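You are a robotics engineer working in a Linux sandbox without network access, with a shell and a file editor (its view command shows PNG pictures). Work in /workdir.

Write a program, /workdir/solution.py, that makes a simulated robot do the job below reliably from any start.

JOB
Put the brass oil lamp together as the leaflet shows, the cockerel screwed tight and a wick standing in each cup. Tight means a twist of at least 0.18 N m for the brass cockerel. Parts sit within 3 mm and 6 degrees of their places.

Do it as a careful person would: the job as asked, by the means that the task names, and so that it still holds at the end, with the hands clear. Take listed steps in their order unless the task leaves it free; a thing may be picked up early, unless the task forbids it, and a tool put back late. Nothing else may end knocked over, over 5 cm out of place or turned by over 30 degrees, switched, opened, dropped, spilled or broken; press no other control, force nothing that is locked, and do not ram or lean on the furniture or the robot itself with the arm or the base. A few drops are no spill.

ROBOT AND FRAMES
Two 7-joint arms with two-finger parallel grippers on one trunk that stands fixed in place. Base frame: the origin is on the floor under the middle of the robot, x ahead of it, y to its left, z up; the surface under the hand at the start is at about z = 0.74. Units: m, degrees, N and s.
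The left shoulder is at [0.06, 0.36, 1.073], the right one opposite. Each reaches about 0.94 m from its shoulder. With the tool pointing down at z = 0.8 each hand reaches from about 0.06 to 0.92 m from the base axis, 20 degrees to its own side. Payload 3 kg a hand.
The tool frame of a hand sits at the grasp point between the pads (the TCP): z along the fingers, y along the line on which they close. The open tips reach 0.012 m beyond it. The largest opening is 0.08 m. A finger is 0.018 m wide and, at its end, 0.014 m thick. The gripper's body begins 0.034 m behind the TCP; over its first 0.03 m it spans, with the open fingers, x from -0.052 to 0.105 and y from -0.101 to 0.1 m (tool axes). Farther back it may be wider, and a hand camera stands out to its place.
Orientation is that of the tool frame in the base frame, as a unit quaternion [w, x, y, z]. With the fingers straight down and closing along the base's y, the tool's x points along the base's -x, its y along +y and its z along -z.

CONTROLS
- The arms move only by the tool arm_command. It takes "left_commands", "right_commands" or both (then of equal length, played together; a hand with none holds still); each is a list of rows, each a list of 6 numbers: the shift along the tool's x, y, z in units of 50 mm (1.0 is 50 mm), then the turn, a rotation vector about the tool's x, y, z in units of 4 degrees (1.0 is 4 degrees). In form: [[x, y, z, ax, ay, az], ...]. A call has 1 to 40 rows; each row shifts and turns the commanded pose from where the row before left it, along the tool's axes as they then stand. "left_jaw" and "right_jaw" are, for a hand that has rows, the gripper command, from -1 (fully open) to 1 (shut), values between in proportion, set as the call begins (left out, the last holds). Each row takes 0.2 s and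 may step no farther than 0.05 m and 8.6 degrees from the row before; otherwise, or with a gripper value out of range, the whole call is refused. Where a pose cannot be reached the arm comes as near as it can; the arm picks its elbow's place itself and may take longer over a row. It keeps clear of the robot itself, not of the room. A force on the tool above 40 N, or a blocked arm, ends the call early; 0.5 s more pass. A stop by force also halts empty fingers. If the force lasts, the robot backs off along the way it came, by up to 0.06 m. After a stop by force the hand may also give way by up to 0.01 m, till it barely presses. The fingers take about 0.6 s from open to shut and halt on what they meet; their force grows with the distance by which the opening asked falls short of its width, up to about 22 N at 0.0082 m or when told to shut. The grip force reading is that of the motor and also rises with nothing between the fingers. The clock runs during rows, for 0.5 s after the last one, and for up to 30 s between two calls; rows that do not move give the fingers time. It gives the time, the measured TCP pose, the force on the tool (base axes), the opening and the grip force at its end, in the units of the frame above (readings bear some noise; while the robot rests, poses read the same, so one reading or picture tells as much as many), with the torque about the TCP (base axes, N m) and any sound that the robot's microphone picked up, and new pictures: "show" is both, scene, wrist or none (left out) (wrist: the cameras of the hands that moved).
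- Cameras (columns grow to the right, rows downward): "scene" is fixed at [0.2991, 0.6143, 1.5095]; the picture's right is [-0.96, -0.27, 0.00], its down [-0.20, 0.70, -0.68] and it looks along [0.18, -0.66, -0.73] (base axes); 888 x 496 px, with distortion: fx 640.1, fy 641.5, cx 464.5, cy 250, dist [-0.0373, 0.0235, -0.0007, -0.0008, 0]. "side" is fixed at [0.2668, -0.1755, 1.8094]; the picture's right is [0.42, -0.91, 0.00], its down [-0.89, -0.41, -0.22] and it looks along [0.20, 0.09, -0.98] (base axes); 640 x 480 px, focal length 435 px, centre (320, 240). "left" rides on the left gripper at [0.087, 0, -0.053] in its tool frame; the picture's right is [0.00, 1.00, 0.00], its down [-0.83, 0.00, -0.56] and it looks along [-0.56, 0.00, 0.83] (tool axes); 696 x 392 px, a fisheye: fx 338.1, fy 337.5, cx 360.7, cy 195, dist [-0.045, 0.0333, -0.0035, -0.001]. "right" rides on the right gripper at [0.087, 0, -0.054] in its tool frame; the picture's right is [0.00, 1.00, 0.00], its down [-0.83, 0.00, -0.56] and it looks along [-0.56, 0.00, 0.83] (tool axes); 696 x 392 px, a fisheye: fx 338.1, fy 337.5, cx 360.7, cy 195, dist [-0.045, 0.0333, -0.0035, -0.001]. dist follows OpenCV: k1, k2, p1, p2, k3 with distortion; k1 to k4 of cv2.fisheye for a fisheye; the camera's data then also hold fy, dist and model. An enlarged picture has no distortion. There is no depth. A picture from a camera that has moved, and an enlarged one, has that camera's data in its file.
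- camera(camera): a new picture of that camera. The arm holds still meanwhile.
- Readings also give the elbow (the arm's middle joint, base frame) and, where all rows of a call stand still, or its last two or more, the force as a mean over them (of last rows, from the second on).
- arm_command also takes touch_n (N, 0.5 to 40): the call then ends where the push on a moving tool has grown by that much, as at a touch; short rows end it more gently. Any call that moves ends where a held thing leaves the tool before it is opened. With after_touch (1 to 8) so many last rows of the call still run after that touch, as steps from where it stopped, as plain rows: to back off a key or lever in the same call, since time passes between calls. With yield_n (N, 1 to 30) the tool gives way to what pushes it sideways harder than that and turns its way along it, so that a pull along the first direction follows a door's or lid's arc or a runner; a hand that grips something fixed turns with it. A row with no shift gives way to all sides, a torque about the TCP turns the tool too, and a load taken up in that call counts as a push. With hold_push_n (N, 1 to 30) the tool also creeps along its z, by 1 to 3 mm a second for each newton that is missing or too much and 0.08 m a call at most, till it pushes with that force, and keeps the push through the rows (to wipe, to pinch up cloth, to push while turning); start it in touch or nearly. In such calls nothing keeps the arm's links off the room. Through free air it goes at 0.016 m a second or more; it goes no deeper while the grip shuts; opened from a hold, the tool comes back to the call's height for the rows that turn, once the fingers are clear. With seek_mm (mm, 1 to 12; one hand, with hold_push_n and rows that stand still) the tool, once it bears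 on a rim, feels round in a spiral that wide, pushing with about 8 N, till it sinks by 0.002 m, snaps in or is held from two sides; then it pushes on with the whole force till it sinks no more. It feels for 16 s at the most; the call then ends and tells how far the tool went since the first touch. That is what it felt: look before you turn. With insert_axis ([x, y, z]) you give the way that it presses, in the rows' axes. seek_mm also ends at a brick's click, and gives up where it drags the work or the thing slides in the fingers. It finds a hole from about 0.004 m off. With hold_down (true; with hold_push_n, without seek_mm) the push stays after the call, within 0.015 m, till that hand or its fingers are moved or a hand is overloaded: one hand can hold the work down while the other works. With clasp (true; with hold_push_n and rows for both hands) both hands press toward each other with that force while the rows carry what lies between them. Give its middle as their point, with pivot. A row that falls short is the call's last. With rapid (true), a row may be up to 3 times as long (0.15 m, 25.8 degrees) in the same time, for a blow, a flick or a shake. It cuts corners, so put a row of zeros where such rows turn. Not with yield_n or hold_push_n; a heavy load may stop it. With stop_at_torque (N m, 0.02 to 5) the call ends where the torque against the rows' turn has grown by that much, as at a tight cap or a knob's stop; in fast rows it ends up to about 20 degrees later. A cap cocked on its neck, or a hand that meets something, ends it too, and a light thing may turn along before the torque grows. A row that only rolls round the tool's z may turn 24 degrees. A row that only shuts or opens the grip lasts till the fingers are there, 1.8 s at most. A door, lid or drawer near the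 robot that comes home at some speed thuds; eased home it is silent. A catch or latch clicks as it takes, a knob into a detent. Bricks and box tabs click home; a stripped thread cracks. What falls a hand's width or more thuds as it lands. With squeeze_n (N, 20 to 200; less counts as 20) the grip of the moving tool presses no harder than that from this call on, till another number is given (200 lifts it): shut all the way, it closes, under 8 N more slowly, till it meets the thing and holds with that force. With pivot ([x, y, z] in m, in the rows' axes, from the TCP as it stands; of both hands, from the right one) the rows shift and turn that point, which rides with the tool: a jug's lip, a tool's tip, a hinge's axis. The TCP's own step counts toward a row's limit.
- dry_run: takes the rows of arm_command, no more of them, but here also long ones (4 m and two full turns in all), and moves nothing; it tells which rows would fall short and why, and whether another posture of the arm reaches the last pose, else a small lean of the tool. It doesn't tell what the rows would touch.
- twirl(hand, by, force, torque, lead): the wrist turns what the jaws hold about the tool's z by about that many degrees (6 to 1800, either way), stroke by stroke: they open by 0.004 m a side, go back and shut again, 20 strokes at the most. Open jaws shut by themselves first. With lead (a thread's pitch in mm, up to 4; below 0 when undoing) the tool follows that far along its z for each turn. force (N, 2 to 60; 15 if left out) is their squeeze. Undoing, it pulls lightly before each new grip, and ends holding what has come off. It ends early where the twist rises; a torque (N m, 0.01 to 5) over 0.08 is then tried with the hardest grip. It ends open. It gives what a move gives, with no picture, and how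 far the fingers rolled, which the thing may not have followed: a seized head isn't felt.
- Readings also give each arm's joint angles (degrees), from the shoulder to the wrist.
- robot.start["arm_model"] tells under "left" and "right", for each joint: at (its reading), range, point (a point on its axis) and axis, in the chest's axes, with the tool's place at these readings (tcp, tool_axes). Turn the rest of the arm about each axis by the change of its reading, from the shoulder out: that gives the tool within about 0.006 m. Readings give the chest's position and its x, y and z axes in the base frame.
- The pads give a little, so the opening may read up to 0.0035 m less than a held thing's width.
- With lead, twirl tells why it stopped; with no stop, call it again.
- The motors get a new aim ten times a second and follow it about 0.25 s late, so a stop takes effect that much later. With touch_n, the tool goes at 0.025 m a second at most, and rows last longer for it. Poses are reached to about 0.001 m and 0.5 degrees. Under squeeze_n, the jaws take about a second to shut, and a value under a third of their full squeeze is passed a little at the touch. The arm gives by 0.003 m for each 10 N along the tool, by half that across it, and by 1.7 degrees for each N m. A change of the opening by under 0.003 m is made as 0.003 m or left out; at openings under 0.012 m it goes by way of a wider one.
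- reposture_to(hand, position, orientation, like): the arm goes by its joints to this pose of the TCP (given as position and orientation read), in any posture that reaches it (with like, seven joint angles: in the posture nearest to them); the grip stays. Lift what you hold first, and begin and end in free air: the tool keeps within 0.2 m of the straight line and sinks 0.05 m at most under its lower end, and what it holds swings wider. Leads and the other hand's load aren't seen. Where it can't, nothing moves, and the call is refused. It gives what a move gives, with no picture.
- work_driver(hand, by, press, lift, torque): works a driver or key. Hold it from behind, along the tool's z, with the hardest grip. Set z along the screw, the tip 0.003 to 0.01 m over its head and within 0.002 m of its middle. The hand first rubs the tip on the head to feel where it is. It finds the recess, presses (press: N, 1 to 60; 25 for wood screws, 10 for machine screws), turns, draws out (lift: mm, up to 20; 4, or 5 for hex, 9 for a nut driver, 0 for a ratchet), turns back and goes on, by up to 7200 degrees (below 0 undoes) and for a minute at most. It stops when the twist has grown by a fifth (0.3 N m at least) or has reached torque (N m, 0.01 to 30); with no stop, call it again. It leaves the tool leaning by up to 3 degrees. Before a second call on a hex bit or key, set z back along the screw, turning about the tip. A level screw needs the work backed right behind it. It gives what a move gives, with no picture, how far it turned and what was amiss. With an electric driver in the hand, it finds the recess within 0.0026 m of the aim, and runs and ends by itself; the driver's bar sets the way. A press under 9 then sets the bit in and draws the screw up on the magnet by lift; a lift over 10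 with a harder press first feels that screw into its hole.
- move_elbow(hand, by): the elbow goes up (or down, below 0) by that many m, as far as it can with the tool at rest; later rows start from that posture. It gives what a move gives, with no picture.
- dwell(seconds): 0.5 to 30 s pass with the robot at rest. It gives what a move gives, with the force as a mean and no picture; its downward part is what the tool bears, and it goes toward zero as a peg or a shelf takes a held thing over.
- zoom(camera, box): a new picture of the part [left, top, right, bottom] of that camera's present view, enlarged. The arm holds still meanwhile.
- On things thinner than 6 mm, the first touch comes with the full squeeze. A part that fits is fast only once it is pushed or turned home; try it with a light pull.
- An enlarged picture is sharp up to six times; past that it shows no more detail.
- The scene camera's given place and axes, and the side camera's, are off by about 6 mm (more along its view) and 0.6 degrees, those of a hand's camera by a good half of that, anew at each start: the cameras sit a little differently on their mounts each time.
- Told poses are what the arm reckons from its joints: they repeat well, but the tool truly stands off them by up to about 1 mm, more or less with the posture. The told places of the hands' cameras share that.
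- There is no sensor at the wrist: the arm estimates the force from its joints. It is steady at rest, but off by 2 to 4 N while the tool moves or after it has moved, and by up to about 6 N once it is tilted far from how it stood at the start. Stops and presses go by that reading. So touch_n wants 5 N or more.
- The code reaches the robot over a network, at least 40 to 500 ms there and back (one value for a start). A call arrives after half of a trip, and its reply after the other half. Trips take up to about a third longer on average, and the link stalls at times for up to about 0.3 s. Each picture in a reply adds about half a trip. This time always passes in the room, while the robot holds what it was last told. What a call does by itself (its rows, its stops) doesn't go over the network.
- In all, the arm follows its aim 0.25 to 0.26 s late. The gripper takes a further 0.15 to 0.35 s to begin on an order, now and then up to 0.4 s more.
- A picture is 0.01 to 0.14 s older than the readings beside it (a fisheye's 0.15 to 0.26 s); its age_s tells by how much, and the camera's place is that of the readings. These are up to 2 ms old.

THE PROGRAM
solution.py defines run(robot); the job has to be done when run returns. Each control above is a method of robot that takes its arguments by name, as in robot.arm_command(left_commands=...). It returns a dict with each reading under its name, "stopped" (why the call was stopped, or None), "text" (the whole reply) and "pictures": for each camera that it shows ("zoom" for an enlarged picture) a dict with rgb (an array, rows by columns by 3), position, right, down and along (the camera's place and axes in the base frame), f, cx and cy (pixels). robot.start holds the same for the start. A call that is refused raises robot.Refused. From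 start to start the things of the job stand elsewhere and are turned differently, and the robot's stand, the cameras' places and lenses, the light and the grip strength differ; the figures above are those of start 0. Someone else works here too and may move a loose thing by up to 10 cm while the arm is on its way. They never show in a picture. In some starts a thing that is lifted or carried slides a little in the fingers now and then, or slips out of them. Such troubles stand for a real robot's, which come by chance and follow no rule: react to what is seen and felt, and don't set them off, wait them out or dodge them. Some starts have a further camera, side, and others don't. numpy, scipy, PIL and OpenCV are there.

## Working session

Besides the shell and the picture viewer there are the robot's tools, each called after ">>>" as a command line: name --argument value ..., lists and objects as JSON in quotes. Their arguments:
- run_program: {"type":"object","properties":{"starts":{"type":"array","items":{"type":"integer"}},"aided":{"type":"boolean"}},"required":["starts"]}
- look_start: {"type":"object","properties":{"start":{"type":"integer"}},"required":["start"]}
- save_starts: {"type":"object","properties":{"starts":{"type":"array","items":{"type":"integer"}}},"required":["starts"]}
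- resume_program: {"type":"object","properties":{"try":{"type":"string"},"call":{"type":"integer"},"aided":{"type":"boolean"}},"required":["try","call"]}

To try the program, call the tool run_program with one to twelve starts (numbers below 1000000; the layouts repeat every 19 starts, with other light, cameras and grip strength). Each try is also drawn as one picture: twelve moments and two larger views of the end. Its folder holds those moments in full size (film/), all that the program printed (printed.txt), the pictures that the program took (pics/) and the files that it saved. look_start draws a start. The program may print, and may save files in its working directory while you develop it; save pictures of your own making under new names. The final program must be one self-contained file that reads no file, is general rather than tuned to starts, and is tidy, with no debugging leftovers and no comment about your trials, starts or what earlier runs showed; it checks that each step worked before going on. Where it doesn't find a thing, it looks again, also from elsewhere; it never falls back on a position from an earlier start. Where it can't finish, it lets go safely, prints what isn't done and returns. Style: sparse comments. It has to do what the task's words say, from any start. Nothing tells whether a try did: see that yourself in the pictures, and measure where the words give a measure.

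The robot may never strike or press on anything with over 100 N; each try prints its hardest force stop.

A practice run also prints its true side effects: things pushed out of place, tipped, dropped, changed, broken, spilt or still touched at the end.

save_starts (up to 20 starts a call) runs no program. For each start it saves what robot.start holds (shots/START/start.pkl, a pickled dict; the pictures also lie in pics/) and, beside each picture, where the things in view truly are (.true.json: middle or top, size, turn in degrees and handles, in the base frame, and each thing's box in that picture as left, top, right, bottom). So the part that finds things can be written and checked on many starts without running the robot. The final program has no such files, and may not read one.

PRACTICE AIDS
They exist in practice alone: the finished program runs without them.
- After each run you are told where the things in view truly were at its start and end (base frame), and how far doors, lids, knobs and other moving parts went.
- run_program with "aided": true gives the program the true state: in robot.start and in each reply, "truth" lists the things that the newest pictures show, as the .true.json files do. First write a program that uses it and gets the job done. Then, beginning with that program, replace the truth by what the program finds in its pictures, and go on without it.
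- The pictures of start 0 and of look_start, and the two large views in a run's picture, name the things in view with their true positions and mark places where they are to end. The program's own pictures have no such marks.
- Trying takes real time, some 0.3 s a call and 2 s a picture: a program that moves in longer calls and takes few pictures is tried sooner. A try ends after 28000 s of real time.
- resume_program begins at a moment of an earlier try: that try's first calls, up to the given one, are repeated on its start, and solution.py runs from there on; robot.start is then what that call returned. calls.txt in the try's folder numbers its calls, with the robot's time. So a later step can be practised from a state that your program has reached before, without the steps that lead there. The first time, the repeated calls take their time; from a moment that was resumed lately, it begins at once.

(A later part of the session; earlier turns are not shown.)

```bash
cd /workdir; wc -l src/*.py; ls runs | tail -15
```

```text
   72 src/a_geom.py
  163 src/b_shapes.py
  149 src/c_vision.py
  215 src/d_survey.py
   87 src/e_hand.py
  159 src/f_arms.py
  222 src/g_plan.py
  234 src/h_bench.py
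  213 src/i_handling.py
  260 src/j_job.py
 1774 total
011_start7
011_start9
012_start1
013_start10
013_start11
013_start12
013_start13
013_start15
013_start16
013_start17
013_start18
013_start6
013_start7
013_start8
013_start9
```

```bash
cd /workdir; cat src/i_handling.py
```

```text
# ---------------------------------------------------------------- taking and setting down

PITCH, THREAD_START = 0.00125, TABLE + STACK["cockerel"] + 0.0076
STOP_TORQUE, TIGHT_TORQUE, PRIED = 0.32, 0.5, 0.0015


def seated(tool, held, point):
    """The tool moved so that what it holds stands upright at the point."""
    if lean(tool @ held) > 3:
        tool = twist([0, 0, 0, *unit(np.cross((tool @ held)[:3, 2], UP)) * np.radians(lean(tool @ held))]) @ tool
    return shifted(tool, point - (tool @ held)[:3, 3])


class Handler:
    def __init__(self, arms, bench):
        self.arms, self.bench, self.planner = arms, bench, bench.planner

    def grasp(self, hand, part, tool):
        arms, above = self.arms, approach(tool)[1]
        arms.go(hand, above)
        if not self.bench.still_there(hand, part):
            raise Setback(f"the {part.kind} has moved")
        if not arms.reach(hand, above, tool):
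            raise Setback(f"something is in the way of the {part.kind}")
        arms.jaws(hand, 0)
        if abs(arms.gap(hand) - width_of(part)) > 0.003:
            raise Setback(f"the fingers did not close on the {part.kind}")

    def release(self, hand):
        arms = self.arms
        arms.jaws(hand, arms.gap(hand) + 0.018)
        arms.loads.pop(hand, None)
        arms.go(hand, *approach(arms.tool(hand))[::-1])

    def take(self, way):
        """Lifts the part; False if it stands so far from the plan that it needs a new one."""
        arms, hand, part = self.arms, way.hand, way.source.part
        arms.travel(hand, approach(way.take)[0], opening_for(part))
        seen = self.bench.sight_loose(hand, part)
        turn = wrap(bearing((inv(part.pose) @ seen.pose)[:, 0]), 360 if part.lying else SYMMETRY.get(part.kind, 360))
        tool = frame(seen.pose[:3, 3], z=turn) @ shifted(way.take, -part.pose[:3, 3])
        as_planned = seen.rest is part.rest and abs(turn) < 25
        part.pose, part.rest = seen.pose, seen.rest
        ease, planned_ease = (self.planner.ease(hand, way.source, pose) for pose in (tool, way.take))
        if not as_planned or ease < 0.5 * planned_ease:
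            return False
        self.grasp(hand, part, tool)
        arms.loads[hand] = Part(part.kind, inv(arms.tool(hand)) @ part.pose @ part.rest)
        self.bench.loose.remove(part)
        arms.go(hand, *approach(tool)[::-1])
        self.check_grip(hand)
        return True

    def check_grip(self, hand):
        if self.arms.gap(hand) < 0.002:
            raise Setback(f"the {self.arms.loads[hand].kind} has slipped out")

    def sight_load(self, hand):
        """Sees how far the load has slid down between the pads, or else swung or twisted; False if it cannot tell."""
        self.check_grip(hand)
        arms, load = self.arms, self.arms.loads[hand]
        view = arms.zoom(hand, placed(load.shape, arms.tool(hand)), 0.01)
        tool, shape = arms.tool(hand), SHAPES[load.kind]
        screens = placed(fingers(arms.gap(hand)), tool)
        slid, score = locate(view, shape, lambda x: shifted(tool @ frame((0, x[1], 0)) @ load.pose, x[0] * UP),
                             (0.005, 0.001), [np.arange(-0.014, 0.003, 0.001), span(0.001, 0.001)], screens)
        best = slid, score + 0.15
        swung = locate(view, shape, lambda x: tool @ frame((x[0], x[3], x[1]), y=x[2]) @ inv(tool) @ slid,
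                       (0.005, 0.005, 8, 0.001), [span(0.007, 0.001)] * 2 + [span(18, 3)], screens)
        fits = [swung]
        if max(score, swung[1]) < 0.55:
            fits.append(locate(view, shape, lambda x: tool @ frame(x[:2:-1], z=x[0], y=x[1], x=x[2]) @ load.pose,
                               [8] * 3 + [0.005] * 3, [span(15, 3)] * 3 + [np.arange(0, 0.012, 0.003)], screens, 1.5))
        if max(score, *[fit[1] for fit in fits]) < SEEN:
            return False
        load.pose = inv(tool) @ max(best, *fits, key=lambda fit: fit[1])[0]
        return True

    def lower(self, hand, tool, clear, within, seek=False):
        """Straight down to the pose from that high over it; with `seek` it feels for the hole at a touch."""
        arms, above, kind = self.arms, shifted(tool, clear * UP), self.arms.loads[hand].kind
        arms.go(hand, above)
        arrived = arms.reach(hand, above, tool, within=within)
        if not arrived and seek:
            arms.play({hand: [STILL]}, hold_push_n=8, seek_mm=4, insert_axis=(-UP @ arms.tool(hand)[:3, :3]).tolist())
            left = arms.tool(hand)[2, 3] - tool[2, 3]
            arrived = left < within or arms.reach(hand, shifted(arms.tool(hand), -left * UP), within=within)
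        self.check_grip(hand)
        if not arrived:
            arms.go(hand, shifted(arms.tool(hand), (above - arms.tool(hand))[2, 3] * UP))
            raise Setback(f"the {kind} does not go down")

    def stand(self, hand, leave):
        """Lowers the load on the table and lets go."""
        arms, load = self.arms, self.arms.loads[hand]
        arms.travel(hand, approach(leave)[0])
        planned, known = lean(leave @ load.pose), self.sight_load(hand)
        if lean(leave @ load.pose) > max(planned + 6, 12):
            raise Setback(f"the {load.kind} has swung in the fingers")
        bottom = min(corners_of(placed(load.shape, leave))[:, 2].min(), lowest(leave) - 0.001)
        self.lower(hand, shifted(leave, (TABLE + 0.0005 - bottom) * UP), 0.02, 0.005 if known else 0.018)
        pose = arms.tool(hand) @ load.pose
        self.release(hand)
        self.bench.loose.append(Part(load.kind, frame((*pose[:2, 3], TABLE), z=bearing(pose[:, 0]))))

    def fit(self, hand, goal, leave):
        """Puts the load in its place on the lamp."""
        arms, bench, load = self.arms, self.bench, self.arms.loads[hand]
        arms.travel(hand, approach(leave)[0])
        if not self.sight_load(hand):
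            raise Setback(f"the {load.kind} has shifted in the fingers")
        point = bench.seat(hand, goal) + 0.0005 * UP
        if goal.place == COCKEREL:
            point[2] = THREAD_START
        tool = seated(leave, load.pose, point)
        if load.kind in STACK:
            tool[2, 3] = max(tool[2, 3], ROD_GRIP_FLOOR)
        if self.planner.ease(hand, goal, tool) < 0.3 * self.planner.ease(hand, goal, leave):
            raise Setback(f"the {load.kind} hangs too far askew")
        if load.kind in STACK:
            self.lower(hand, tool, ROD_TIP + 0.004 - (tool @ load.pose)[2, 3], 0.002, seek=True)
        else:
            self.lower(hand, tool, 0.015, 0.007 if load.kind == "cup" else 0.003)
        bench.lamp.fitted.add(goal.place)
        if goal.place == COCKEREL:
            bench.lamp.tight = False
            self.screw(hand, (arms.tool(hand) @ arms.loads.pop(hand).pose)[:3, 3], Posture(hand, leave).yaw)
        else:
            self.release(hand)
            bench.confirm(hand, goal.place)

    def regrip_cockerel(self, hand, leave):
        """Goes on with a cockerel that is on the rod but not yet tight."""
        arms, bench, first_yaw = self.arms, self.bench, Posture(hand, leave).yaw
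        arms.travel(hand, approach(leave)[0], 0.07)
        bench.confirm(hand, COCKEREL)
        pose = bench.lamp.part(COCKEREL).pose
        yaw = first_yaw - (first_yaw - bearing(pose[:, 0])) % 180
        tool = tool_at((*pose[:2, 3], THREAD_START + HOLD["cockerel"][0]), yaw)
        arms.go(hand, *approach(tool))
        if not arms.reach(hand, tool):
            raise Setback("something is in the way of the cockerel")
        arms.jaws(hand, 0)
        self.screw(hand, pose[:3, 3], first_yaw)

    def screw(self, hand, axis, first_yaw):
        """Half turns about the rod, with a new grip for each, until the cockerel is tight."""
        arms, bench, seat, slack = self.arms, self.bench, TABLE + STACK["cockerel"], []
        for stroke in range(24):
            if abs(arms.gap(hand) - HOLD["cockerel"][1]) > 0.004:
                raise Setback("the fingers lost the cockerel")
            height = max(THREAD_START - (stroke + 1) * PITCH / 2, seat)
            options = {"hold_push_n": 5} if stroke < 2 else {}
            while not bench.lamp.tight and (left := Posture(hand, arms.tool(hand)).yaw - first_yaw + 180) > 8:
                if self.turn(hand, axis, left, 8 if height > seat + PITCH / 4 else 4, stop_at_torque=STOP_TORQUE, **options):
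                    slack.append(arms.torque(hand))
                else:
                    bench.lamp.tight = self.tighten(hand, axis, np.median(slack or [0.15]))
            if bench.lamp.tight:
                self.release(hand)
                bench.confirm(hand, COCKEREL)
                return bench.sight_lamp()
            regrip = tool_at((*axis[:2], height + HOLD["cockerel"][0]), yaw_of(arms.tool(hand)) + 180)
            arms.jaws(hand, 0.07)
            arms.play({hand: [[0, 0, 0, 0, 0, -5]] * 9})
            arms.go(hand, regrip)
            arms.jaws(hand, 0)
        raise Setback("the cockerel does not come tight")

    def turn(self, hand, axis, degrees, per_row, **options):
        start = shifted(self.arms.tool(hand), -axis)
        turns = np.linspace(0, degrees, int(np.ceil(degrees / per_row)) + 1)
        poses = [frame(axis - turn / 360 * PITCH * UP, z=-turn) @ start for turn in turns]
        return self.arms.play({hand: rows_through(poses)}, **options)

    def tighten(self, hand, axis, slack):
        """Turns on in small steps; True once the twist is well over the slack one, or pries the jaws apart."""
        for _ in range(10):
            self.turn(hand, axis, 2.5, 1.25)
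            if self.arms.torque(hand) - slack > TIGHT_TORQUE or self.arms.gap(hand) > HOLD["cockerel"][1] + PRIED:
                return True
        return False

    def move_foot(self, hand, take, spot):
        """Carries the foot by its rod, just clear of the table."""
        arms, bench = self.arms, self.bench
        planned = bench.lamp.pose[:3, 3].copy()
        arms.travel(hand, approach(take)[0], opening_for(bench.lamp.part(FOOT)))
        if not bench.fit_lamp(hand, 0.008, AS_IT_IS):
            raise Setback("the foot has moved")
        take, leave = shifted(take, bench.lamp.pose[:3, 3] - planned), shifted(take, spot - planned)
        self.grasp(hand, bench.lamp.part(FOOT), take)
        arms.go(hand, shifted(take, 0.006 * UP))
        arrived = arms.reach(hand, shifted(leave, 0.006 * UP))
        arms.reach(hand, shifted(arms.tool(hand), (take - arms.tool(hand))[2, 3] * UP))
        bench.lamp.pose[:2, 3] += (arms.tool(hand) - take)[:2, 3]
        self.release(hand)
        if not (arrived and bench.fit_lamp(hand, 0.008, AS_IT_IS)):
            raise Setback("the foot did not get to its place")

    def withdraw(self):
        """Opens hands that carry nothing and brings both up."""
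        arms = self.arms
        for hand in HANDS:
            if arms.gap(hand) < 0.002:
                arms.loads.pop(hand, None)
            if hand not in arms.loads and arms.gap(hand) < 0.065:
                arms.jaws(hand, arms.gap(hand) + 0.014)
            if arms.tool(hand)[2, 3] < LOOKOUT - 0.005:
                hover, above = approach(arms.tool(hand))
                arms.play({hand: arms.rows(hand, [above, hover, overhead(hand, hover)])})
```

```bash
cd /workdir; cat src/j_job.py
```

```text
# ---------------------------------------------------------------- the job

class Job:
    def __init__(self, robot):
        self.arms = Arms(robot)
        self.bench = Bench(self.arms)
        self.planner = self.bench.planner
        self.handler = Handler(self.arms, self.bench)
        self.sited, self.set_aside, self.tried = False, False, None

    def station(self, part, lamp_shape, without=(), yaws=None):
        others = [piece for other in self.bench.loose if other not in (part, *without) for piece in other.shape]
        return Station(part, self.planner.room, others + lamp_shape, yaws)

    def access(self, part, lamp_shape, without=()):
        return max(self.planner.access(self.station(part, lamp_shape, without), any_grips(part)))

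    def goals(self, kind, lamp):
        return [station_on(lamp, place, self.planner.room) for place in range(len(PLACES))
                if PLACES[place][0] == kind and place not in lamp.fitted]

    def free_spots(self, part, site):
        """Points of the table where the part could stand, away from the lamp's way to its site; the best come first."""
        planner, spots = self.planner, []
        here, there = self.bench.lamp.pose[:3, 3], site.pose[:3, 3]
        for spot in planner.spots(part.radius + 0.02, 0.03):
            room = min(off_line(spot, here, there)[0] - 0.11, planner.clearance(spot, spot) - 0.03,
                       *[norm(spot - p.pose[:3, 3]) - p.radius for p in self.bench.loose if p is not part])
            if room - part.radius > 0.02:
                spots.append((norm(spot[:2] - (0.45, 0)) - 2 * min(room - part.radius, 0.05), spot))
        return [spot for _, spot in sorted(spots, key=lambda pair: pair[0])]

    def resting(self, part, spot, rest=UPRIGHT, yaws=ALL_ROUND):
        return self.station(Part(part.kind, frame(spot), rest), self.bench.lamp.shape(), [part], yaws)

    def way_aside(self, part, site):
        """A way to a spot from which the part can later be fitted, with the lesser ease of the two moves."""
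        if part.fallen:
            return self.way_up(part, site)
        source, goals, grips = self.station(part, self.bench.lamp.shape()), self.goals(part.kind, site), any_grips(part)
        limit = min(max(self.planner.access(source, grips)), 0.8)
        standing_then = site.finished() if part.kind not in ("bulbous stem", "crown") else site.shape()
        best = None
        for spot in self.free_spots(part, site)[:40 * (limit > 0)]:
            later = self.station(Part(part.kind, frame(spot)), standing_then, [part], ALL_ROUND)
            onward = [way.ease if (way := self.planner.way(later, goal, FITTING_GRIPS[part.kind])) else 0 for goal in goals]
            way = max(onward) and self.planner.way(source, self.resting(part, spot), grips)
            if way:
                way.ease = min(way.ease, (max(onward) + np.mean(onward)) / 2)
                best = way if best is None or way.ease > best.ease else best
                if best.ease >= limit:
                    break
        return best

    def way_up(self, part, site):
        """A way that stands a fallen part up or turns it well over; failing that, one to where there is room for it."""
        planner, source, grips = self.planner, self.station(part, self.bench.lamp.shape()), any_grips(part)
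        turning = [grip for grip in grips
                   if lean(most_upright(part.kind, grip)) < max(RIGHTS_ITSELF, lean(part.rest) - 78)]
        spots = self.free_spots(part, site)[:25]
        for grip, spot in itertools.product([g for g in turning if max(planner.access(source, [g])) > 0.25], spots):
            way = planner.way(source, self.resting(part, spot, most_upright(part.kind, grip)), [grip])
            if way and way.ease > 0.4:
                return way
        for spot in spots if turning else []:
            later = self.resting(part, spot, part.rest)
            yaws = [yaw for yaw in ALL_ROUND
                    if any(planner.ease(hand, later, later.tool(turning[0], yaw), 0.6) for hand in HANDS)]
            way = yaws and planner.way(source, self.resting(part, spot, part.rest, yaws), grips)
            if way:
                return way

    def within_reach(self, hand, station, tool):
        sweep = [tool @ frame(z=turn) for turn in range(60, station.sweep + 1, 60)]
        if self.arms.reaches(hand, [approach(tool)[0], tool, *sweep]):
            return True
        self.planner.barred.append((hand, tool))
        return False

    def follow(self, way):
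        """Carries a part along the way; False if the plan has to be made again first."""
        if not (self.within_reach(way.hand, way.source, way.take) and self.within_reach(way.hand, way.goal, way.leave)):
            return False
        self.tried = way.hand, way.take
        if not self.handler.take(way):
            return False
        self.tried = way.hand, way.leave
        if way.goal.place is None:
            self.handler.stand(way.hand, way.leave)
        else:
            self.handler.fit(way.hand, way.goal, way.leave)
        self.tried = None
        if way.source.part.fallen:
            self.bench.take_stock()
        return True

    def site_at(self, spot, wanted, leaving):
        """The lamp at the spot, if it can be built there and its rod leaves the parts near it within reach."""
        site = self.planner.lamp_at(spot, wanted)
        near = [p for p in self.bench.loose if p not in leaving and norm(p.pose[:3, 3] - spot) < 0.22]
        if site and all(self.access(p, site.shape(), leaving) >= min(wanted, 0.7 * self.access(p, [])) for p in near):
            return site

    def choose_site(self):
        """Leaves the foot where it is if the lamp can be built there, else clears a way and moves it."""
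        bench, planner = self.bench, self.planner
        here = bench.lamp.pose[:3, 3].copy()
        site = self.site_at(here, 0.3, [])
        if site:
            bench.lamp.pose[:3, :3], self.sited = site.pose[:3, :3], True
            return

        def in_way(spot):
            return [p for p in bench.loose if off_line(p.pose[:3, 3], here, spot)[0] < RADIUS["foot"] + p.radius + 0.012]

        spots = [spot for spot in planner.spots(0.08, 0.03)
                 if planner.clearance(spot, spot) > 0.17 and planner.clearance(here, spot) > 0.07
                 and max(norm((spot - shoulder)[:2]) for shoulder in SHOULDER.values()) < 0.74 and spot[0] > 0.4]
        for spot in sorted(spots, key=lambda s: norm(s - here) + sum(0.05 + p.radius for p in in_way(s)))[:25]:
            site = self.site_at(spot, 0.55, in_way(spot))
            grip = site and self.foot_grip(spot)
            if grip and all(self.access(p, bench.lamp.shape()) for p in in_way(spot)):
                for part in in_way(spot):
                    self.clear_away(part, site)
                self.tried = grip
                self.handler.move_foot(*grip, spot)
                bench.lamp.pose[:3, :3], self.sited = site.pose[:3, :3], True
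                return
        site = planner.lamp_at(here, LEAST_EASE)
        if site is None:
            raise Setback("there is no room to build the lamp")
        bench.lamp.pose[:3, :3], self.sited = site.pose[:3, :3], True

    def foot_grip(self, spot):
        foot = self.bench.lamp.part(FOOT)
        source, goal = self.station(foot, []), self.station(Part("foot", frame(spot)), [])
        grips = []
        for hand, grip in itertools.product(HANDS, FITTING_GRIPS["foot"]):
            ease, take = self.planner.stance(hand, source, grip)
            if ease:
                grips.append((min(ease, self.planner.ease(hand, goal, shifted(take, spot - foot.pose[:3, 3]))), hand, take))
        ease, *grip = max(grips, key=lambda entry: entry[0], default=(0,))
        return grip if ease > FAIR_EASE else None

    def clear_away(self, part, site):
        for _ in range(6):
            way = self.way_aside(part, site)
            if way is None:
                break
            if self.follow(way):
                return
        raise Setback(f"the {part.kind} cannot be moved out of the way")

    def make_room(self):
        """Moves the parts that the crown would put out of reach."""
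        lamp = self.bench.lamp
        for part in [p for p in self.bench.loose if p.kind != "crown" and apart(p.pose, lamp.pose) < 0.25]:
            later = self.access(part, lamp.finished())
            if later < FAIR_EASE and (way := self.way_aside(part, lamp)) and way.ease > 1.3 * later:
                self.clear_away(part, lamp)
        self.set_aside = True

    def fit_next(self):
        lamp = self.bench.lamp
        kind = PLACES[lamp.open_places()[0]][0]
        parts = [part for part in self.bench.loose if part.kind == kind]
        if not parts:
            raise Setback(f"no {kind} is in sight")
        sources = [self.station(part, lamp.shape()) for part in parts if not part.fallen]
        way = sources and self.planner.best_way(sources, self.goals(kind, lamp))
        for part in parts:
            if not way or way.ease < FAIR_EASE:
                detour = self.way_aside(part, lamp)
                way = detour if detour and (not way or detour.ease > 1.5 * way.ease) else way
        if not way:
            self.planner.barred.clear()
            raise Setback(f"no hand can bring the {kind} to its place")
        self.follow(way)

    def tighten(self):
        goal = station_on(self.bench.lamp, COCKEREL, self.planner.room)
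        stances = {hand: self.planner.stance(hand, goal, FITTING_GRIPS["cockerel"][0]) for hand in HANDS}
        hand = max(HANDS, key=lambda h: stances[h][0])
        if not stances[hand][0]:
            self.planner.barred.clear()
            raise Setback("no hand can turn the cockerel")
        if self.within_reach(hand, goal, stances[hand][1]):
            self.handler.regrip_cockerel(hand, stances[hand][1])

    def set_down(self, hand):
        """Stands what the hand carries on a free spot of the table."""
        load = self.arms.loads[hand]
        grip, part = inv(load.pose), Part(load.kind, frame())
        for spot in self.free_spots(part, self.bench.lamp):
            goal = self.resting(part, spot, most_upright(load.kind, grip))
            ease, leave = self.planner.stance(hand, goal, grip)
            if ease > FAIR_EASE and self.within_reach(hand, goal, leave):
                self.tried = hand, leave
                return self.handler.stand(hand, leave)
        raise Setback(f"there is no room to set the {load.kind} down")

    def inspect(self):
        """Looks the finished lamp over from above; False if a wick needs setting right."""
        bench = self.bench
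        hand = next(bench.tour(bench.lamp.pose[:3, 3] + 0.12 * UP, (32, 20)))
        for place in sorted(bench.lamp.fitted)[:-len(RINGS) - 1:-1]:
            bench.confirm(hand, place)
        return not bench.lamp.open_places()

    def advance(self):
        """Does the next thing; True once the lamp is finished and checked."""
        lamp = self.bench.lamp
        if not self.sited:
            self.choose_site()
        elif lamp.open_places() == [CROWN] and not self.set_aside:
            self.make_room()
        elif COCKEREL in lamp.fitted and not lamp.tight:
            self.tighten()
        elif lamp.open_places():
            self.fit_next()
        else:
            return self.inspect()
        return False

    def attempt(self, step):
        """The step's result, or None after a setback, from which the hands then draw back."""
        self.tried = None
        try:
            return step()
        except (Setback, self.arms.robot.Refused) as setback:
            print(f"Setback: {setback}.")
            self.planner.barred += [self.tried] * bool(self.tried)
            self.handler.withdraw()

    def empty_hands(self):
        for hand in list(self.arms.loads):
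            self.set_down(hand)

    def build(self):
        self.empty_hands()
        self.bench.take_stock()
        if CROWN not in self.bench.lamp.fitted:
            self.sited = self.set_aside = False
        return any(self.advance() for _ in range(80))

    def retire(self):
        self.empty_hands()
        for hand in HANDS:
            self.arms.park(hand)
        return True


def run(robot):
    job = Job(robot)
    done = any(job.attempt(job.build) for _ in range(14))
    any(job.attempt(job.retire) for _ in range(5))
    if not done:
        lamp = job.bench.lamp
        left = [kind for place, (kind, _) in enumerate(PLACES) if place not in lamp.fitted]
        print("Not done:", ", ".join(left + ["tightening"] * (not lamp.tight)) or "the last check")
```

```bash
cd /workdir; cat src/g_plan.py src/h_bench.py
```

```text
# ---------------------------------------------------------------- planning

STACK = {"foot": 0.0, "bulbous stem": 0.050, "crown": 0.106, "ribbed stem": 0.128, "cockerel": 0.170}
PLACES = [(kind, frame(height * UP)) for kind, height in STACK.items()] + [
    (kind, shifted(ring, height * UP)) for kind, height in (("cup", 0.105), ("wick", 0.116)) for ring in RINGS]
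FOOT, BULB, CROWN, RIB, COCKEREL = range(5)
ROD_TIP = TABLE + HEIGHT["foot"]
ROD_GRIP_FLOOR = ROD_TIP - 0.031

# Where along its axis a part is taken, and how wide it is there.
HOLD = {"foot": (0.157, 0.008), "bulbous stem": (0.0545, 0.0265), "crown": (0.020, 0.0265),
        "ribbed stem": (0.033, 0.0265), "cockerel": (0.050, 0.008), "cup": (0.019, 0.0428), "wick": (0.032, 0.005)}
FALLEN_HOLD = {"bulbous stem": (0.024, 0.043), "ribbed stem": (0.029, 0.0265), "cockerel": (0.007, 0.0295),
               "cup": (0.0185, 0.0428), "wick": (0.024, 0.005)}
FALLEN_TILTS = [(48, 0), (-28, 180), (56, 0), (38, 0), (0, 0), (0, 180), (24, 0), (24, 180), (44, 180)]
LEAST_EASE, FAIR_EASE = 0.1, 0.45
RIGHTS_ITSELF = 28
ALL_ROUND = range(0, 360, 15)


def grips_on(kind, tilts):
    """Poses of the tool in the frame of a part that stands."""
    return [tool_at(HOLD[kind][0] * UP, yaw, tilt) for tilt in tilts for yaw in ((0, 24, 48) if kind == "crown" else [0])]


# Cups and wicks go in with the hand leaning off the cockerel.
FITTING_GRIPS = {kind: grips_on(kind, [0]) for kind in STACK} | {
    "foot": grips_on("foot", (0, 15, -15)), "cup": grips_on("cup", (-18, -24, -29)),
    "wick": grips_on("wick", (-24, -18, -30))}


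def width_of(part):
    return (FALLEN_HOLD if part.fallen else HOLD).get(part.kind, HOLD[part.kind])[1]


def opening_for(part):
    return width_of(part) + (0.022 if part.fallen or part.kind in ("foot", "cockerel") else 0.016)


def any_grips(part):
    """All grips on a loose part. On a fallen one, those that lean farthest toward its top come first."""
    if not part.fallen:
        more = {"crown": [], "wick": [-18, 18, -28, 32, 44, 54]}.get(part.kind, [-18, 18, -28, 32, 44])
        return grips_on(part.kind, [0, *more])
    tools = []
    for tilt, yaw in FALLEN_TILTS if part.kind in FALLEN_HOLD else []:
        tool = drawn_back(tool_at(carry(part.rest, FALLEN_HOLD[part.kind][0] * UP), yaw, tilt), 0.004)
        tools.append(shifted(tool, max(0.002 - lowest(tool), 0) * UP))
    skin = skin_of(placed(SHAPES[part.kind], part.rest))
    return [inv(part.rest) @ tool for tool in tools if off_hand(skin, tool, opening_for(part), 0.002) >= 1]


def most_upright(kind, grip):
    """How a part in this grip rests when it is set as near upright as the table leaves room for the hand."""
    tips = sorted(np.radians(np.arange(-180, 180, 3)), key=abs)
    rests = (settled(kind, twist([0, 0, 0, *grip[:3, 1] * tip])) for tip in tips)
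    return next(rest for rest in rests if lowest(rest @ grip) > 0.0025)


def bearer(place):
    return place - len(RINGS) if PLACES[place][0] == "wick" else CROWN


class Lamp:
    def __init__(self, pose):
        self.pose, self.fitted, self.beak, self.tight = pose, {FOOT}, 0.0, False

    def part(self, place):
        kind, own = PLACES[place]
        return Part(kind, self.pose @ own @ frame(z=self.beak * (place == COCKEREL)))

    def shape(self, but=None):
        return [piece for place in self.fitted - {but} for piece in self.part(place).shape]

    def finished(self, but=()):
        """All that will stand there, with the cockerel facing every way."""
        parts = [self.part(place) for place in range(len(PLACES)) if place not in but]
        parts += [Part("cockerel", self.part(COCKEREL).pose @ frame(z=yaw)) for yaw in range(24, 360, 24)]
        return [piece for part in parts for piece in part.shape]

    def open_places(self):
        """The places of the leaflet's next step."""
        waiting = [place for place in range(len(PLACES)) if place not in self.fitted]
        return [place for place in waiting if PLACES[place][0] == PLACES[waiting[0]][0]]


class Station:
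    """Where a part is taken up or let go, the yaws that the tool may have against it there, and what stands near."""

    def __init__(self, part, room, things, yaws=None, sweep=0, place=None):
        self.part, self.sweep, self.place = part, sweep, place
        self.yaws = yaws or range(0, 360, 360 if part.lying else SYMMETRY.get(part.kind, 15))
        at, things = part.pose[:3, 3], skin_of(things)
        self.skin, self.fixed = (points[(norm(points - at, axis=1) < 0.33) & (points[:, 2] > at[2] - 0.03)]
                                 for points in (thinned(things, 0.003), room.points))
        tall = np.vstack([things, room.points])
        self.tall = thinned(tall[(norm(tall - at, axis=1) < 0.5) & (tall[:, 2] > at[2] + 0.04)], 0.02)
        self.stances = {}

    def tool(self, grip, yaw):
        return self.part.pose @ frame(z=yaw) @ self.part.rest @ grip

    def eases(self, hand, tool):
        hover, _ = approach(tool)
        for pose in (tool, drawn_back(hover, -0.045), hover, None):
            pose = shifted(hover, (overhead(hand, hover) - hover)[:3, 3] / 2) if pose is None else pose
            posture = Posture(hand, pose)
            yield min(posture.roll_spare / 45, (STRETCH[1] - posture.stretch) / 0.03, (posture.stretch - STRETCH[0]) / 0.06)
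            yield off_hand(self.skin, pose, opening_for(self.part), 0.015)
            yield off_hand(self.fixed, pose, opening_for(self.part), 0.025)
            yield posture.clearance(self.tall) / 0.03


def thinned(points, cell):
    return points[np.unique(np.floor(points / cell) @ (1e8, 1e4, 1), return_index=True)[1]]


def station_on(lamp, place, room):
    part = lamp.part(place)
    if part.kind not in STACK:
        things = lamp.finished(but=range(len(STACK) + place % len(RINGS), len(PLACES), len(RINGS)))
        return Station(part, room, things, range(135, 226, 15), place=place)
    part.pose[2, 3] = max(part.pose[2, 3], ROD_GRIP_FLOOR - HOLD[part.kind][0])
    if part.kind == "cockerel":
        return Station(part, room, [], ALL_ROUND, 180, place)
    return Station(part, room, [], place=place)


def approach(tool):
    """The poses from which the hand looks at a station, and from which it goes straight down to it."""
    above = shifted(tool, 0.015 * UP)
    return drawn_back(above, 0.085), above


@dataclass
class Way:
    ease: float
    hand: str
    source: Station
    take: np.ndarray
    goal: Station
    leave: np.ndarray


class Planner:
    def __init__(self):
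        self.room, self.barred = None, []

    def ease(self, hand, station, tool, floor=0.0):
        """The least reach and clearance on the way to the tool's pose; 1 is plenty, `floor` or less counts as 0."""
        if any(hand == other and (np.array(mismatch(tool, pose)) < (0.012, 5)).all() for other, pose in self.barred):
            return 0.0
        least = 1.0
        for value in station.eases(hand, tool):
            least = min(least, value)
            if least <= floor:
                return 0.0
        return least

    def stance(self, hand, station, grip):
        """The easiest pose of the tool at the station, with its ease."""
        key = hand, grip.tobytes()
        if key not in station.stances:
            best = 0.0, None
            if norm((station.part.pose[:3, 3] - SHOULDER[hand])[:2]) < 0.93:
                for yaw in sorted(station.yaws, key=lambda y: -Posture(hand, station.tool(grip, y)).roll_spare):
                    floor = max(best[0], LEAST_EASE)
                    ease = 1.0
                    for back in range(0, station.sweep + 1, 45):
                        ease = ease and min(ease, self.ease(hand, station, station.tool(grip, yaw - back), floor))
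                    if ease > best[0]:
                        best = ease, station.tool(grip, yaw)
                    if ease >= 1:
                        break
            station.stances[key] = best
        return station.stances[key]

    def access(self, station, grips):
        """For each hand, the ease of its best grip."""
        return [max((self.stance(hand, station, grip)[0] for grip in grips), default=0) for hand in HANDS]

    def way(self, source, goal, grips):
        ways = []
        for hand, (rank, grip) in itertools.product(HANDS, enumerate(grips)):
            first, take = self.stance(hand, source, grip)
            second, leave = self.stance(hand, goal, grip) if first else (0, None)
            if second:
                ease = (min(first, second) + 0.2 * max(first, second)) * 0.95 ** rank
                ways.append(Way(ease, hand, source, take, goal, leave))
        return max(ways, key=lambda way: way.ease, default=None)

    def best_way(self, sources, goals):
        """The easiest of the ways that together serve the most goals."""
        ways = [[self.way(source, goal, FITTING_GRIPS[goal.part.kind]) for goal in goals] for source in sources]
        worth = np.array([[1 + way.ease if way else 0 for way in row] for row in ways])
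        row, col = max(zip(*linear_sum_assignment(worth, maximize=True)), key=lambda pair: worth[pair])
        return ways[row][col]

    def lamp_at(self, point, wanted):
        """The lamp at the point with its crown turned for the best access; None if none has the wanted ease."""
        best = wanted, None
        for heading in range(0, 72, 12):
            lamp, eases = Lamp(frame(point, z=heading)), []
            for place in sorted(range(COCKEREL, len(PLACES)), key=lambda p: -lamp.part(p).pose[0, 3]):
                eases.append(self.access(station_on(lamp, place, self.room), FITTING_GRIPS[PLACES[place][0]]))
                if max(eases[-1]) < wanted:
                    break
            else:
                worth = min(map(max, eases)) + 0.2 * np.mean([sum(both) for both in eases])
                best = max(best, (worth, lamp), key=lambda pair: pair[0])
        return best[1]

    def spots(self, radius, step):
        """Points of the table with that much room about them."""
        grid = [np.array([x, y, TABLE]) for x in np.arange(0.3, 0.8, step) for y in np.arange(-0.42, 0.43, step)]
        return [spot for spot in grid if self.room.on_table(spot, radius)]

    def clearance(self, start, end):
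        """How far a stretch of line on the table keeps from what else stands there."""
        return off_line(self.room.points[:, :2], start[:2], end[:2]).min(initial=1.0)


# ---------------------------------------------------------------- what stands where

# Left hand's x, y, yaw and tilt; the right hand mirrors it.
SURVEY = [(0.42, 0.45, -45, 10), (0.38, 0.19, 0, 15), (0.60, 0.19, 0, 15), (0.70, 0.45, -80, 10)]
SEEN, CLEARLY_SEEN = 0.38, 0.45
ALLOWED_OFF = {"wick": 0.002, "cockerel": 0.008}
AS_IT_IS = range(0, 1, 8)


def standing(view, shape, pose, reach, screens=(), headings=None):
    """Fits an upright shape within `reach` of the pose, turned by about one of the headings (a range)."""
    step, turn = max(0.001, reach / 8), headings.step / 2 if headings else 0
    search = [span(reach, step)] * 2 + [span(1, 0.5) if turn else [0]]
    fits = [locate(view, shape, lambda x: shifted(pose, (*x[:2], 0)) @ frame(z=heading + turn * x[2]),
                   (reach, reach, 1), search, screens, 800 * step) for heading in headings or [0]]
    return max(fits, key=lambda fit: fit[1])


def spread_over(poses, count):
    return [poses[i] for i in np.unique(np.linspace(0, len(poses) - 1, count).round().astype(int))] if poses else []


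class Bench:
    def __init__(self, arms):
        self.arms, self.lamp, self.loose = arms, Lamp(frame()), []
        self.planner = Planner()
        self.calibrated, self.doubted, self.surveys = set(), [], 0

    def survey(self):
        """Wide pictures of the table, from somewhat other places each time."""
        arms, shots = self.arms, []
        dx, dy, turn = np.array([0.04, 0.03, 20]) * np.sin(np.array([2.4, 0.9, 4.1]) * self.surveys)
        self.surveys += 1
        for x, y, yaw, tilt in SURVEY:
            arms.go_both({hand: tool_at((x + dx, side * (y + abs(dy)), 1.1), side * (yaw + turn), tilt)
                          for hand, side in SIDE.items()})
            shots += [(arms.look(hand), arms.in_the_way(hand)) for hand in HANDS]
        return shots

    def take_stock(self):
        overviews = []
        for _ in range(2):
            shots = self.survey()
            fresh = [Overview(view) for view, _ in shots]
            self.find_lamp(fresh)
            for overview, (_, own) in zip(fresh, shots):
                overview.ignore(own)
                overview.ignore(self.lamp.shape())
            overviews += fresh
            if self.find_loose(overviews) or self.recount():
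                break
        for overview, part in itertools.product(overviews, self.loose):
            overview.ignore(part.shape)
        self.planner.room = Surroundings(overviews, self.loose + [self.lamp.part(p) for p in self.lamp.fitted])

    def find_lamp(self, overviews):
        bases = agreed(overviews, "foot")
        if not bases:
            raise Setback("the foot is not in sight")
        self.lamp.pose[:3, 3] = max(bases, key=lambda base: base.strength).pose[:3, 3]
        if len(self.calibrated) == len(HANDS):
            self.sight_lamp()
        for hand in HANDS:
            if hand not in self.calibrated:
                self.calibrate(hand)

    def wanted(self):
        """How many of each kind should lie about."""
        used = [PLACES[place][0] for place in self.lamp.fitted]
        return {kind: count - used.count(kind) for kind, count in COUNT.items() if count > used.count(kind)}

    def find_loose(self, overviews):
        """Looks for standing parts, then for fallen ones of the kinds that are in doubt; True if all are found."""
        wanted, found = self.wanted(), []
        rests = {kind: [UPRIGHT] for kind in wanted}
        for _ in range(2):
            fresh = [part for kind in rests for rest in rests[kind] for part in agreed(overviews, kind, rest)]
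            for part, other in itertools.product(fresh, self.doubted):
                part.strength -= 0.06 * (part.kind == other.kind and apart(part.pose, other.pose) < 0.012)
            found += [part for part in fresh if part.strength > 0.62]
            self.loose = strongest(found, overlap, wanted)
            sure = [part.kind for part in self.loose if part.strength > (0.7 if part.kind == "cockerel" else 0.78)]
            rests = {kind: FALLEN[kind] for kind, count in wanted.items() if sure.count(kind) < count}
        return len(self.loose) == sum(wanted.values())

    def recount(self):
        """Looks whether what is missing is on the lamp after all."""
        for hand in itertools.islice(self.tour(self.lamp.pose[:3, 3] + 0.12 * UP, (20, 10, -10)), 2):
            for place in self.lamp.open_places():
                if not any(apart(part.pose, self.lamp.part(place).pose) < 0.012 for part in self.loose):
                    self.judge(place, self.examine(hand, place))
            if len(self.loose) >= sum(self.wanted().values()):
                return True
        return False

    def calibrate(self, hand):
        """Finds how the hand's camera sits on its mount, from the foot seen from all round."""
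        arms, foot = self.arms, self.lamp.part(FOOT)
        shape, views, offsets = SHAPES["foot"], [], []
        for pose in spread_over(arms.viewpoints(hand, foot.pose[:3, 3] + 0.09 * UP, (10, -10, 25, 40)), 4):
            arms.travel(hand, pose)
            view = arms.zoom(hand, foot.shape, 0.02)
            seen, score = locate(view, shape, lambda x: shifted(foot.pose, x), (0.02, 0.02, 0.01),
                                 [span(0.018, 0.002)] * 2 + [span(0.006, 0.003)], blur_mm=1.5)
            if score > CLEARLY_SEEN:
                views.append(view)
                offsets.append((seen - foot.pose)[:3, 3])
        if len(views) < 3:
            raise Setback("the foot is not where it was seen")
        rows = np.vstack([np.c_[np.eye(3)[:, :2], -view.told[:3, :3]] for view in views])
        first = np.linalg.solve(rows.T @ rows + np.diag([0, 0, 0.01, 0.01, 0.01]), rows.T @ np.concatenate(offsets))
        misses = np.concatenate(offsets) - rows @ first

        def placing(told, index):
            """x holds the foot's shift, the mount, and how far the arm stood off its told pose at each view."""
            return lambda x: inv(told @ twist(x[2:8])) @ shifted(foot.pose, (*x[:2], 0) + x[8 + 3 * index:][:3])

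        x, _ = refine([Match(view, shape, placing(view.told, index)) for index, view in enumerate(views)],
                      [*first, 0, 0, 0, *misses], [0.02] * 2 + [0.005] * 3 + [0.008] * 3 + [0.0006] * len(misses),
                      (1.5, 1, 1, 0.7, 0.5, 0.4, 0.4, 0.4, 0.4))
        if np.abs(x[8:]).max() > 0.003:
            raise Setback("the foot has moved")
        self.lamp.pose[:2, 3] += x[:2]
        arms.mount[hand][:] = x[2:8]
        self.calibrated.add(hand)

    def tour(self, point, tilts):
        """Brings one hand after another to places from which it sees the point."""
        for hand in sorted(HANDS, key=lambda h: norm(point - SHOULDER[h])):
            poses = spread_over(self.arms.viewpoints(hand, point, tilts), 5)
            for pose in sorted(poses, key=lambda p: mismatch(p, self.arms.tool(hand))[1])[:3]:
                self.arms.travel(hand, pose)
                yield hand

    def fit_lamp(self, hand, reach, headings):
        lamp = self.lamp
        view = self.arms.zoom(hand, lamp.shape(), reach)
        pose, score = standing(view, placed(lamp.shape(), inv(lamp.pose)), lamp.pose, reach, self.arms.in_the_way(hand),
                               headings if CROWN in lamp.fitted else None)
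        if score > SEEN:
            lamp.pose = pose
        return score > SEEN

    def sight_lamp(self):
        for hand in self.tour(self.lamp.pose[:3, 3] + 0.1 * UP, (10, -10, 25)):
            if self.fit_lamp(hand, 0.016, range(-36, 36, 12)):
                return
        raise Setback("the lamp is not where it was seen")

    def around(self, hand, part):
        """What may hide some of a loose part from the hand's camera."""
        others = [piece for other in self.loose if other is not part for piece in other.shape]
        return others + self.arms.in_the_way(hand) + (self.lamp.shape() if part.kind != "foot" else [])

    def sight_loose(self, hand, part):
        """The part as a close look shows it; where it does not plainly stand, it may lie in any way."""
        view, screens = self.arms.zoom(hand, part.shape, 0.014), self.around(hand, part)
        best = None
        for rest in [part.rest] + [rest for rest in (UPRIGHT, *FALLEN[part.kind]) if not np.allclose(rest, part.rest)]:
            model = Part(part.kind, frame(), rest)
            model.pose, model.strength = standing(view, model.shape, part.pose, 0.012, screens, model.headings)
            if best is None or model.strength > max(best.strength + 0.1, 0.55):
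                best = model
            if best.strength > 0.65 and not best.fallen:
                break
        if best.strength < SEEN:
            self.doubted.append(part)
            raise Setback(f"the {part.kind} is not where it was seen")
        return best

    def still_there(self, hand, part):
        view = self.arms.zoom(hand, part.shape, 0.005)
        _, score = locate(view, placed(SHAPES[part.kind], part.rest), lambda x: shifted(part.pose, x), [0.002] * 3,
                          [span(0.002, 0.001)] * 3, self.around(hand, part))
        return score > SEEN

    def seat(self, hand, goal):
        """Where the origin of a part belongs at the station, by a close look at what is to bear it."""
        lamp = self.lamp
        if goal.part.kind in STACK:
            found = self.fit_lamp(hand, 0.005, AS_IT_IS)
        else:
            found = self.fit_bearer(hand, self.zoom_place(hand, goal.place), goal.place)
        if not found:
            raise Setback(f"the place for the {goal.part.kind} is not as it was seen")
        return np.array([*lamp.part(goal.place).pose[:2, 3], goal.part.pose[2, 3]])

    def zoom_place(self, hand, place):
        part = self.lamp.part(place)
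        cup = self.lamp.part(bearer(place)).shape if part.kind == "wick" else []
        return self.arms.zoom(hand, part.shape + cup, 0.007)

    def fit_bearer(self, hand, view, place):
        """Shifts the lamp's pose so that the ring or cup under the place lies as the picture shows it."""
        lamp, under = self.lamp, self.lamp.part(bearer(place))
        screens = lamp.shape(but=bearer(place)) + self.arms.in_the_way(hand)
        pose, score = standing(view, SHAPES[under.kind], under.pose, 0.006, screens)
        if score > CLEARLY_SEEN:
            lamp.pose = shifted(lamp.pose, (pose - under.pose)[:3, 3])
        return score > CLEARLY_SEEN

    def examine(self, hand, place):
        """The part at its place as the hand's camera shows it, or None."""
        view, kind = self.zoom_place(hand, place), PLACES[place][0]
        if kind == "wick" and not self.fit_bearer(hand, view, place):
            return None
        screens = self.lamp.shape(but=place) + self.arms.in_the_way(hand)
        headings = {CROWN: range(-36, 36, 12), COCKEREL: range(0, 360, 20)}.get(place)
        pose, score = standing(view, SHAPES[kind], self.lamp.part(place).pose, 0.008, screens, headings)
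        return Part(kind, pose) if score > CLEARLY_SEEN else None

    def judge(self, place, seen):
        """Books the place as filled or not; a wick that stands off the middle of its cup counts as loose."""
        lamp = self.lamp
        lamp.fitted.discard(place)
        if seen and apart(seen.pose, lamp.part(place).pose) < ALLOWED_OFF.get(seen.kind, 0.004):
            lamp.fitted.add(place)
            if place == CROWN:
                lamp.pose = shifted(seen.pose, -STACK["crown"] * UP)
            if place == COCKEREL:
                lamp.beak = bearing((inv(lamp.pose) @ seen.pose)[:, 0])
        elif seen and seen.kind == "wick":
            self.loose.append(seen)
        else:
            return False
        return True

    def confirm(self, hand, place):
        """Checks a place, from elsewhere too if need be."""
        looks = itertools.chain([hand], self.tour(self.lamp.part(place).pose[:3, 3] + 0.02 * UP, (25, 10, -10)))
        if not self.judge(place, next(filter(None, (self.examine(hand, place) for hand in looks)), None)):
            raise Setback(f"the {PLACES[place][0]} is not in its place")
```

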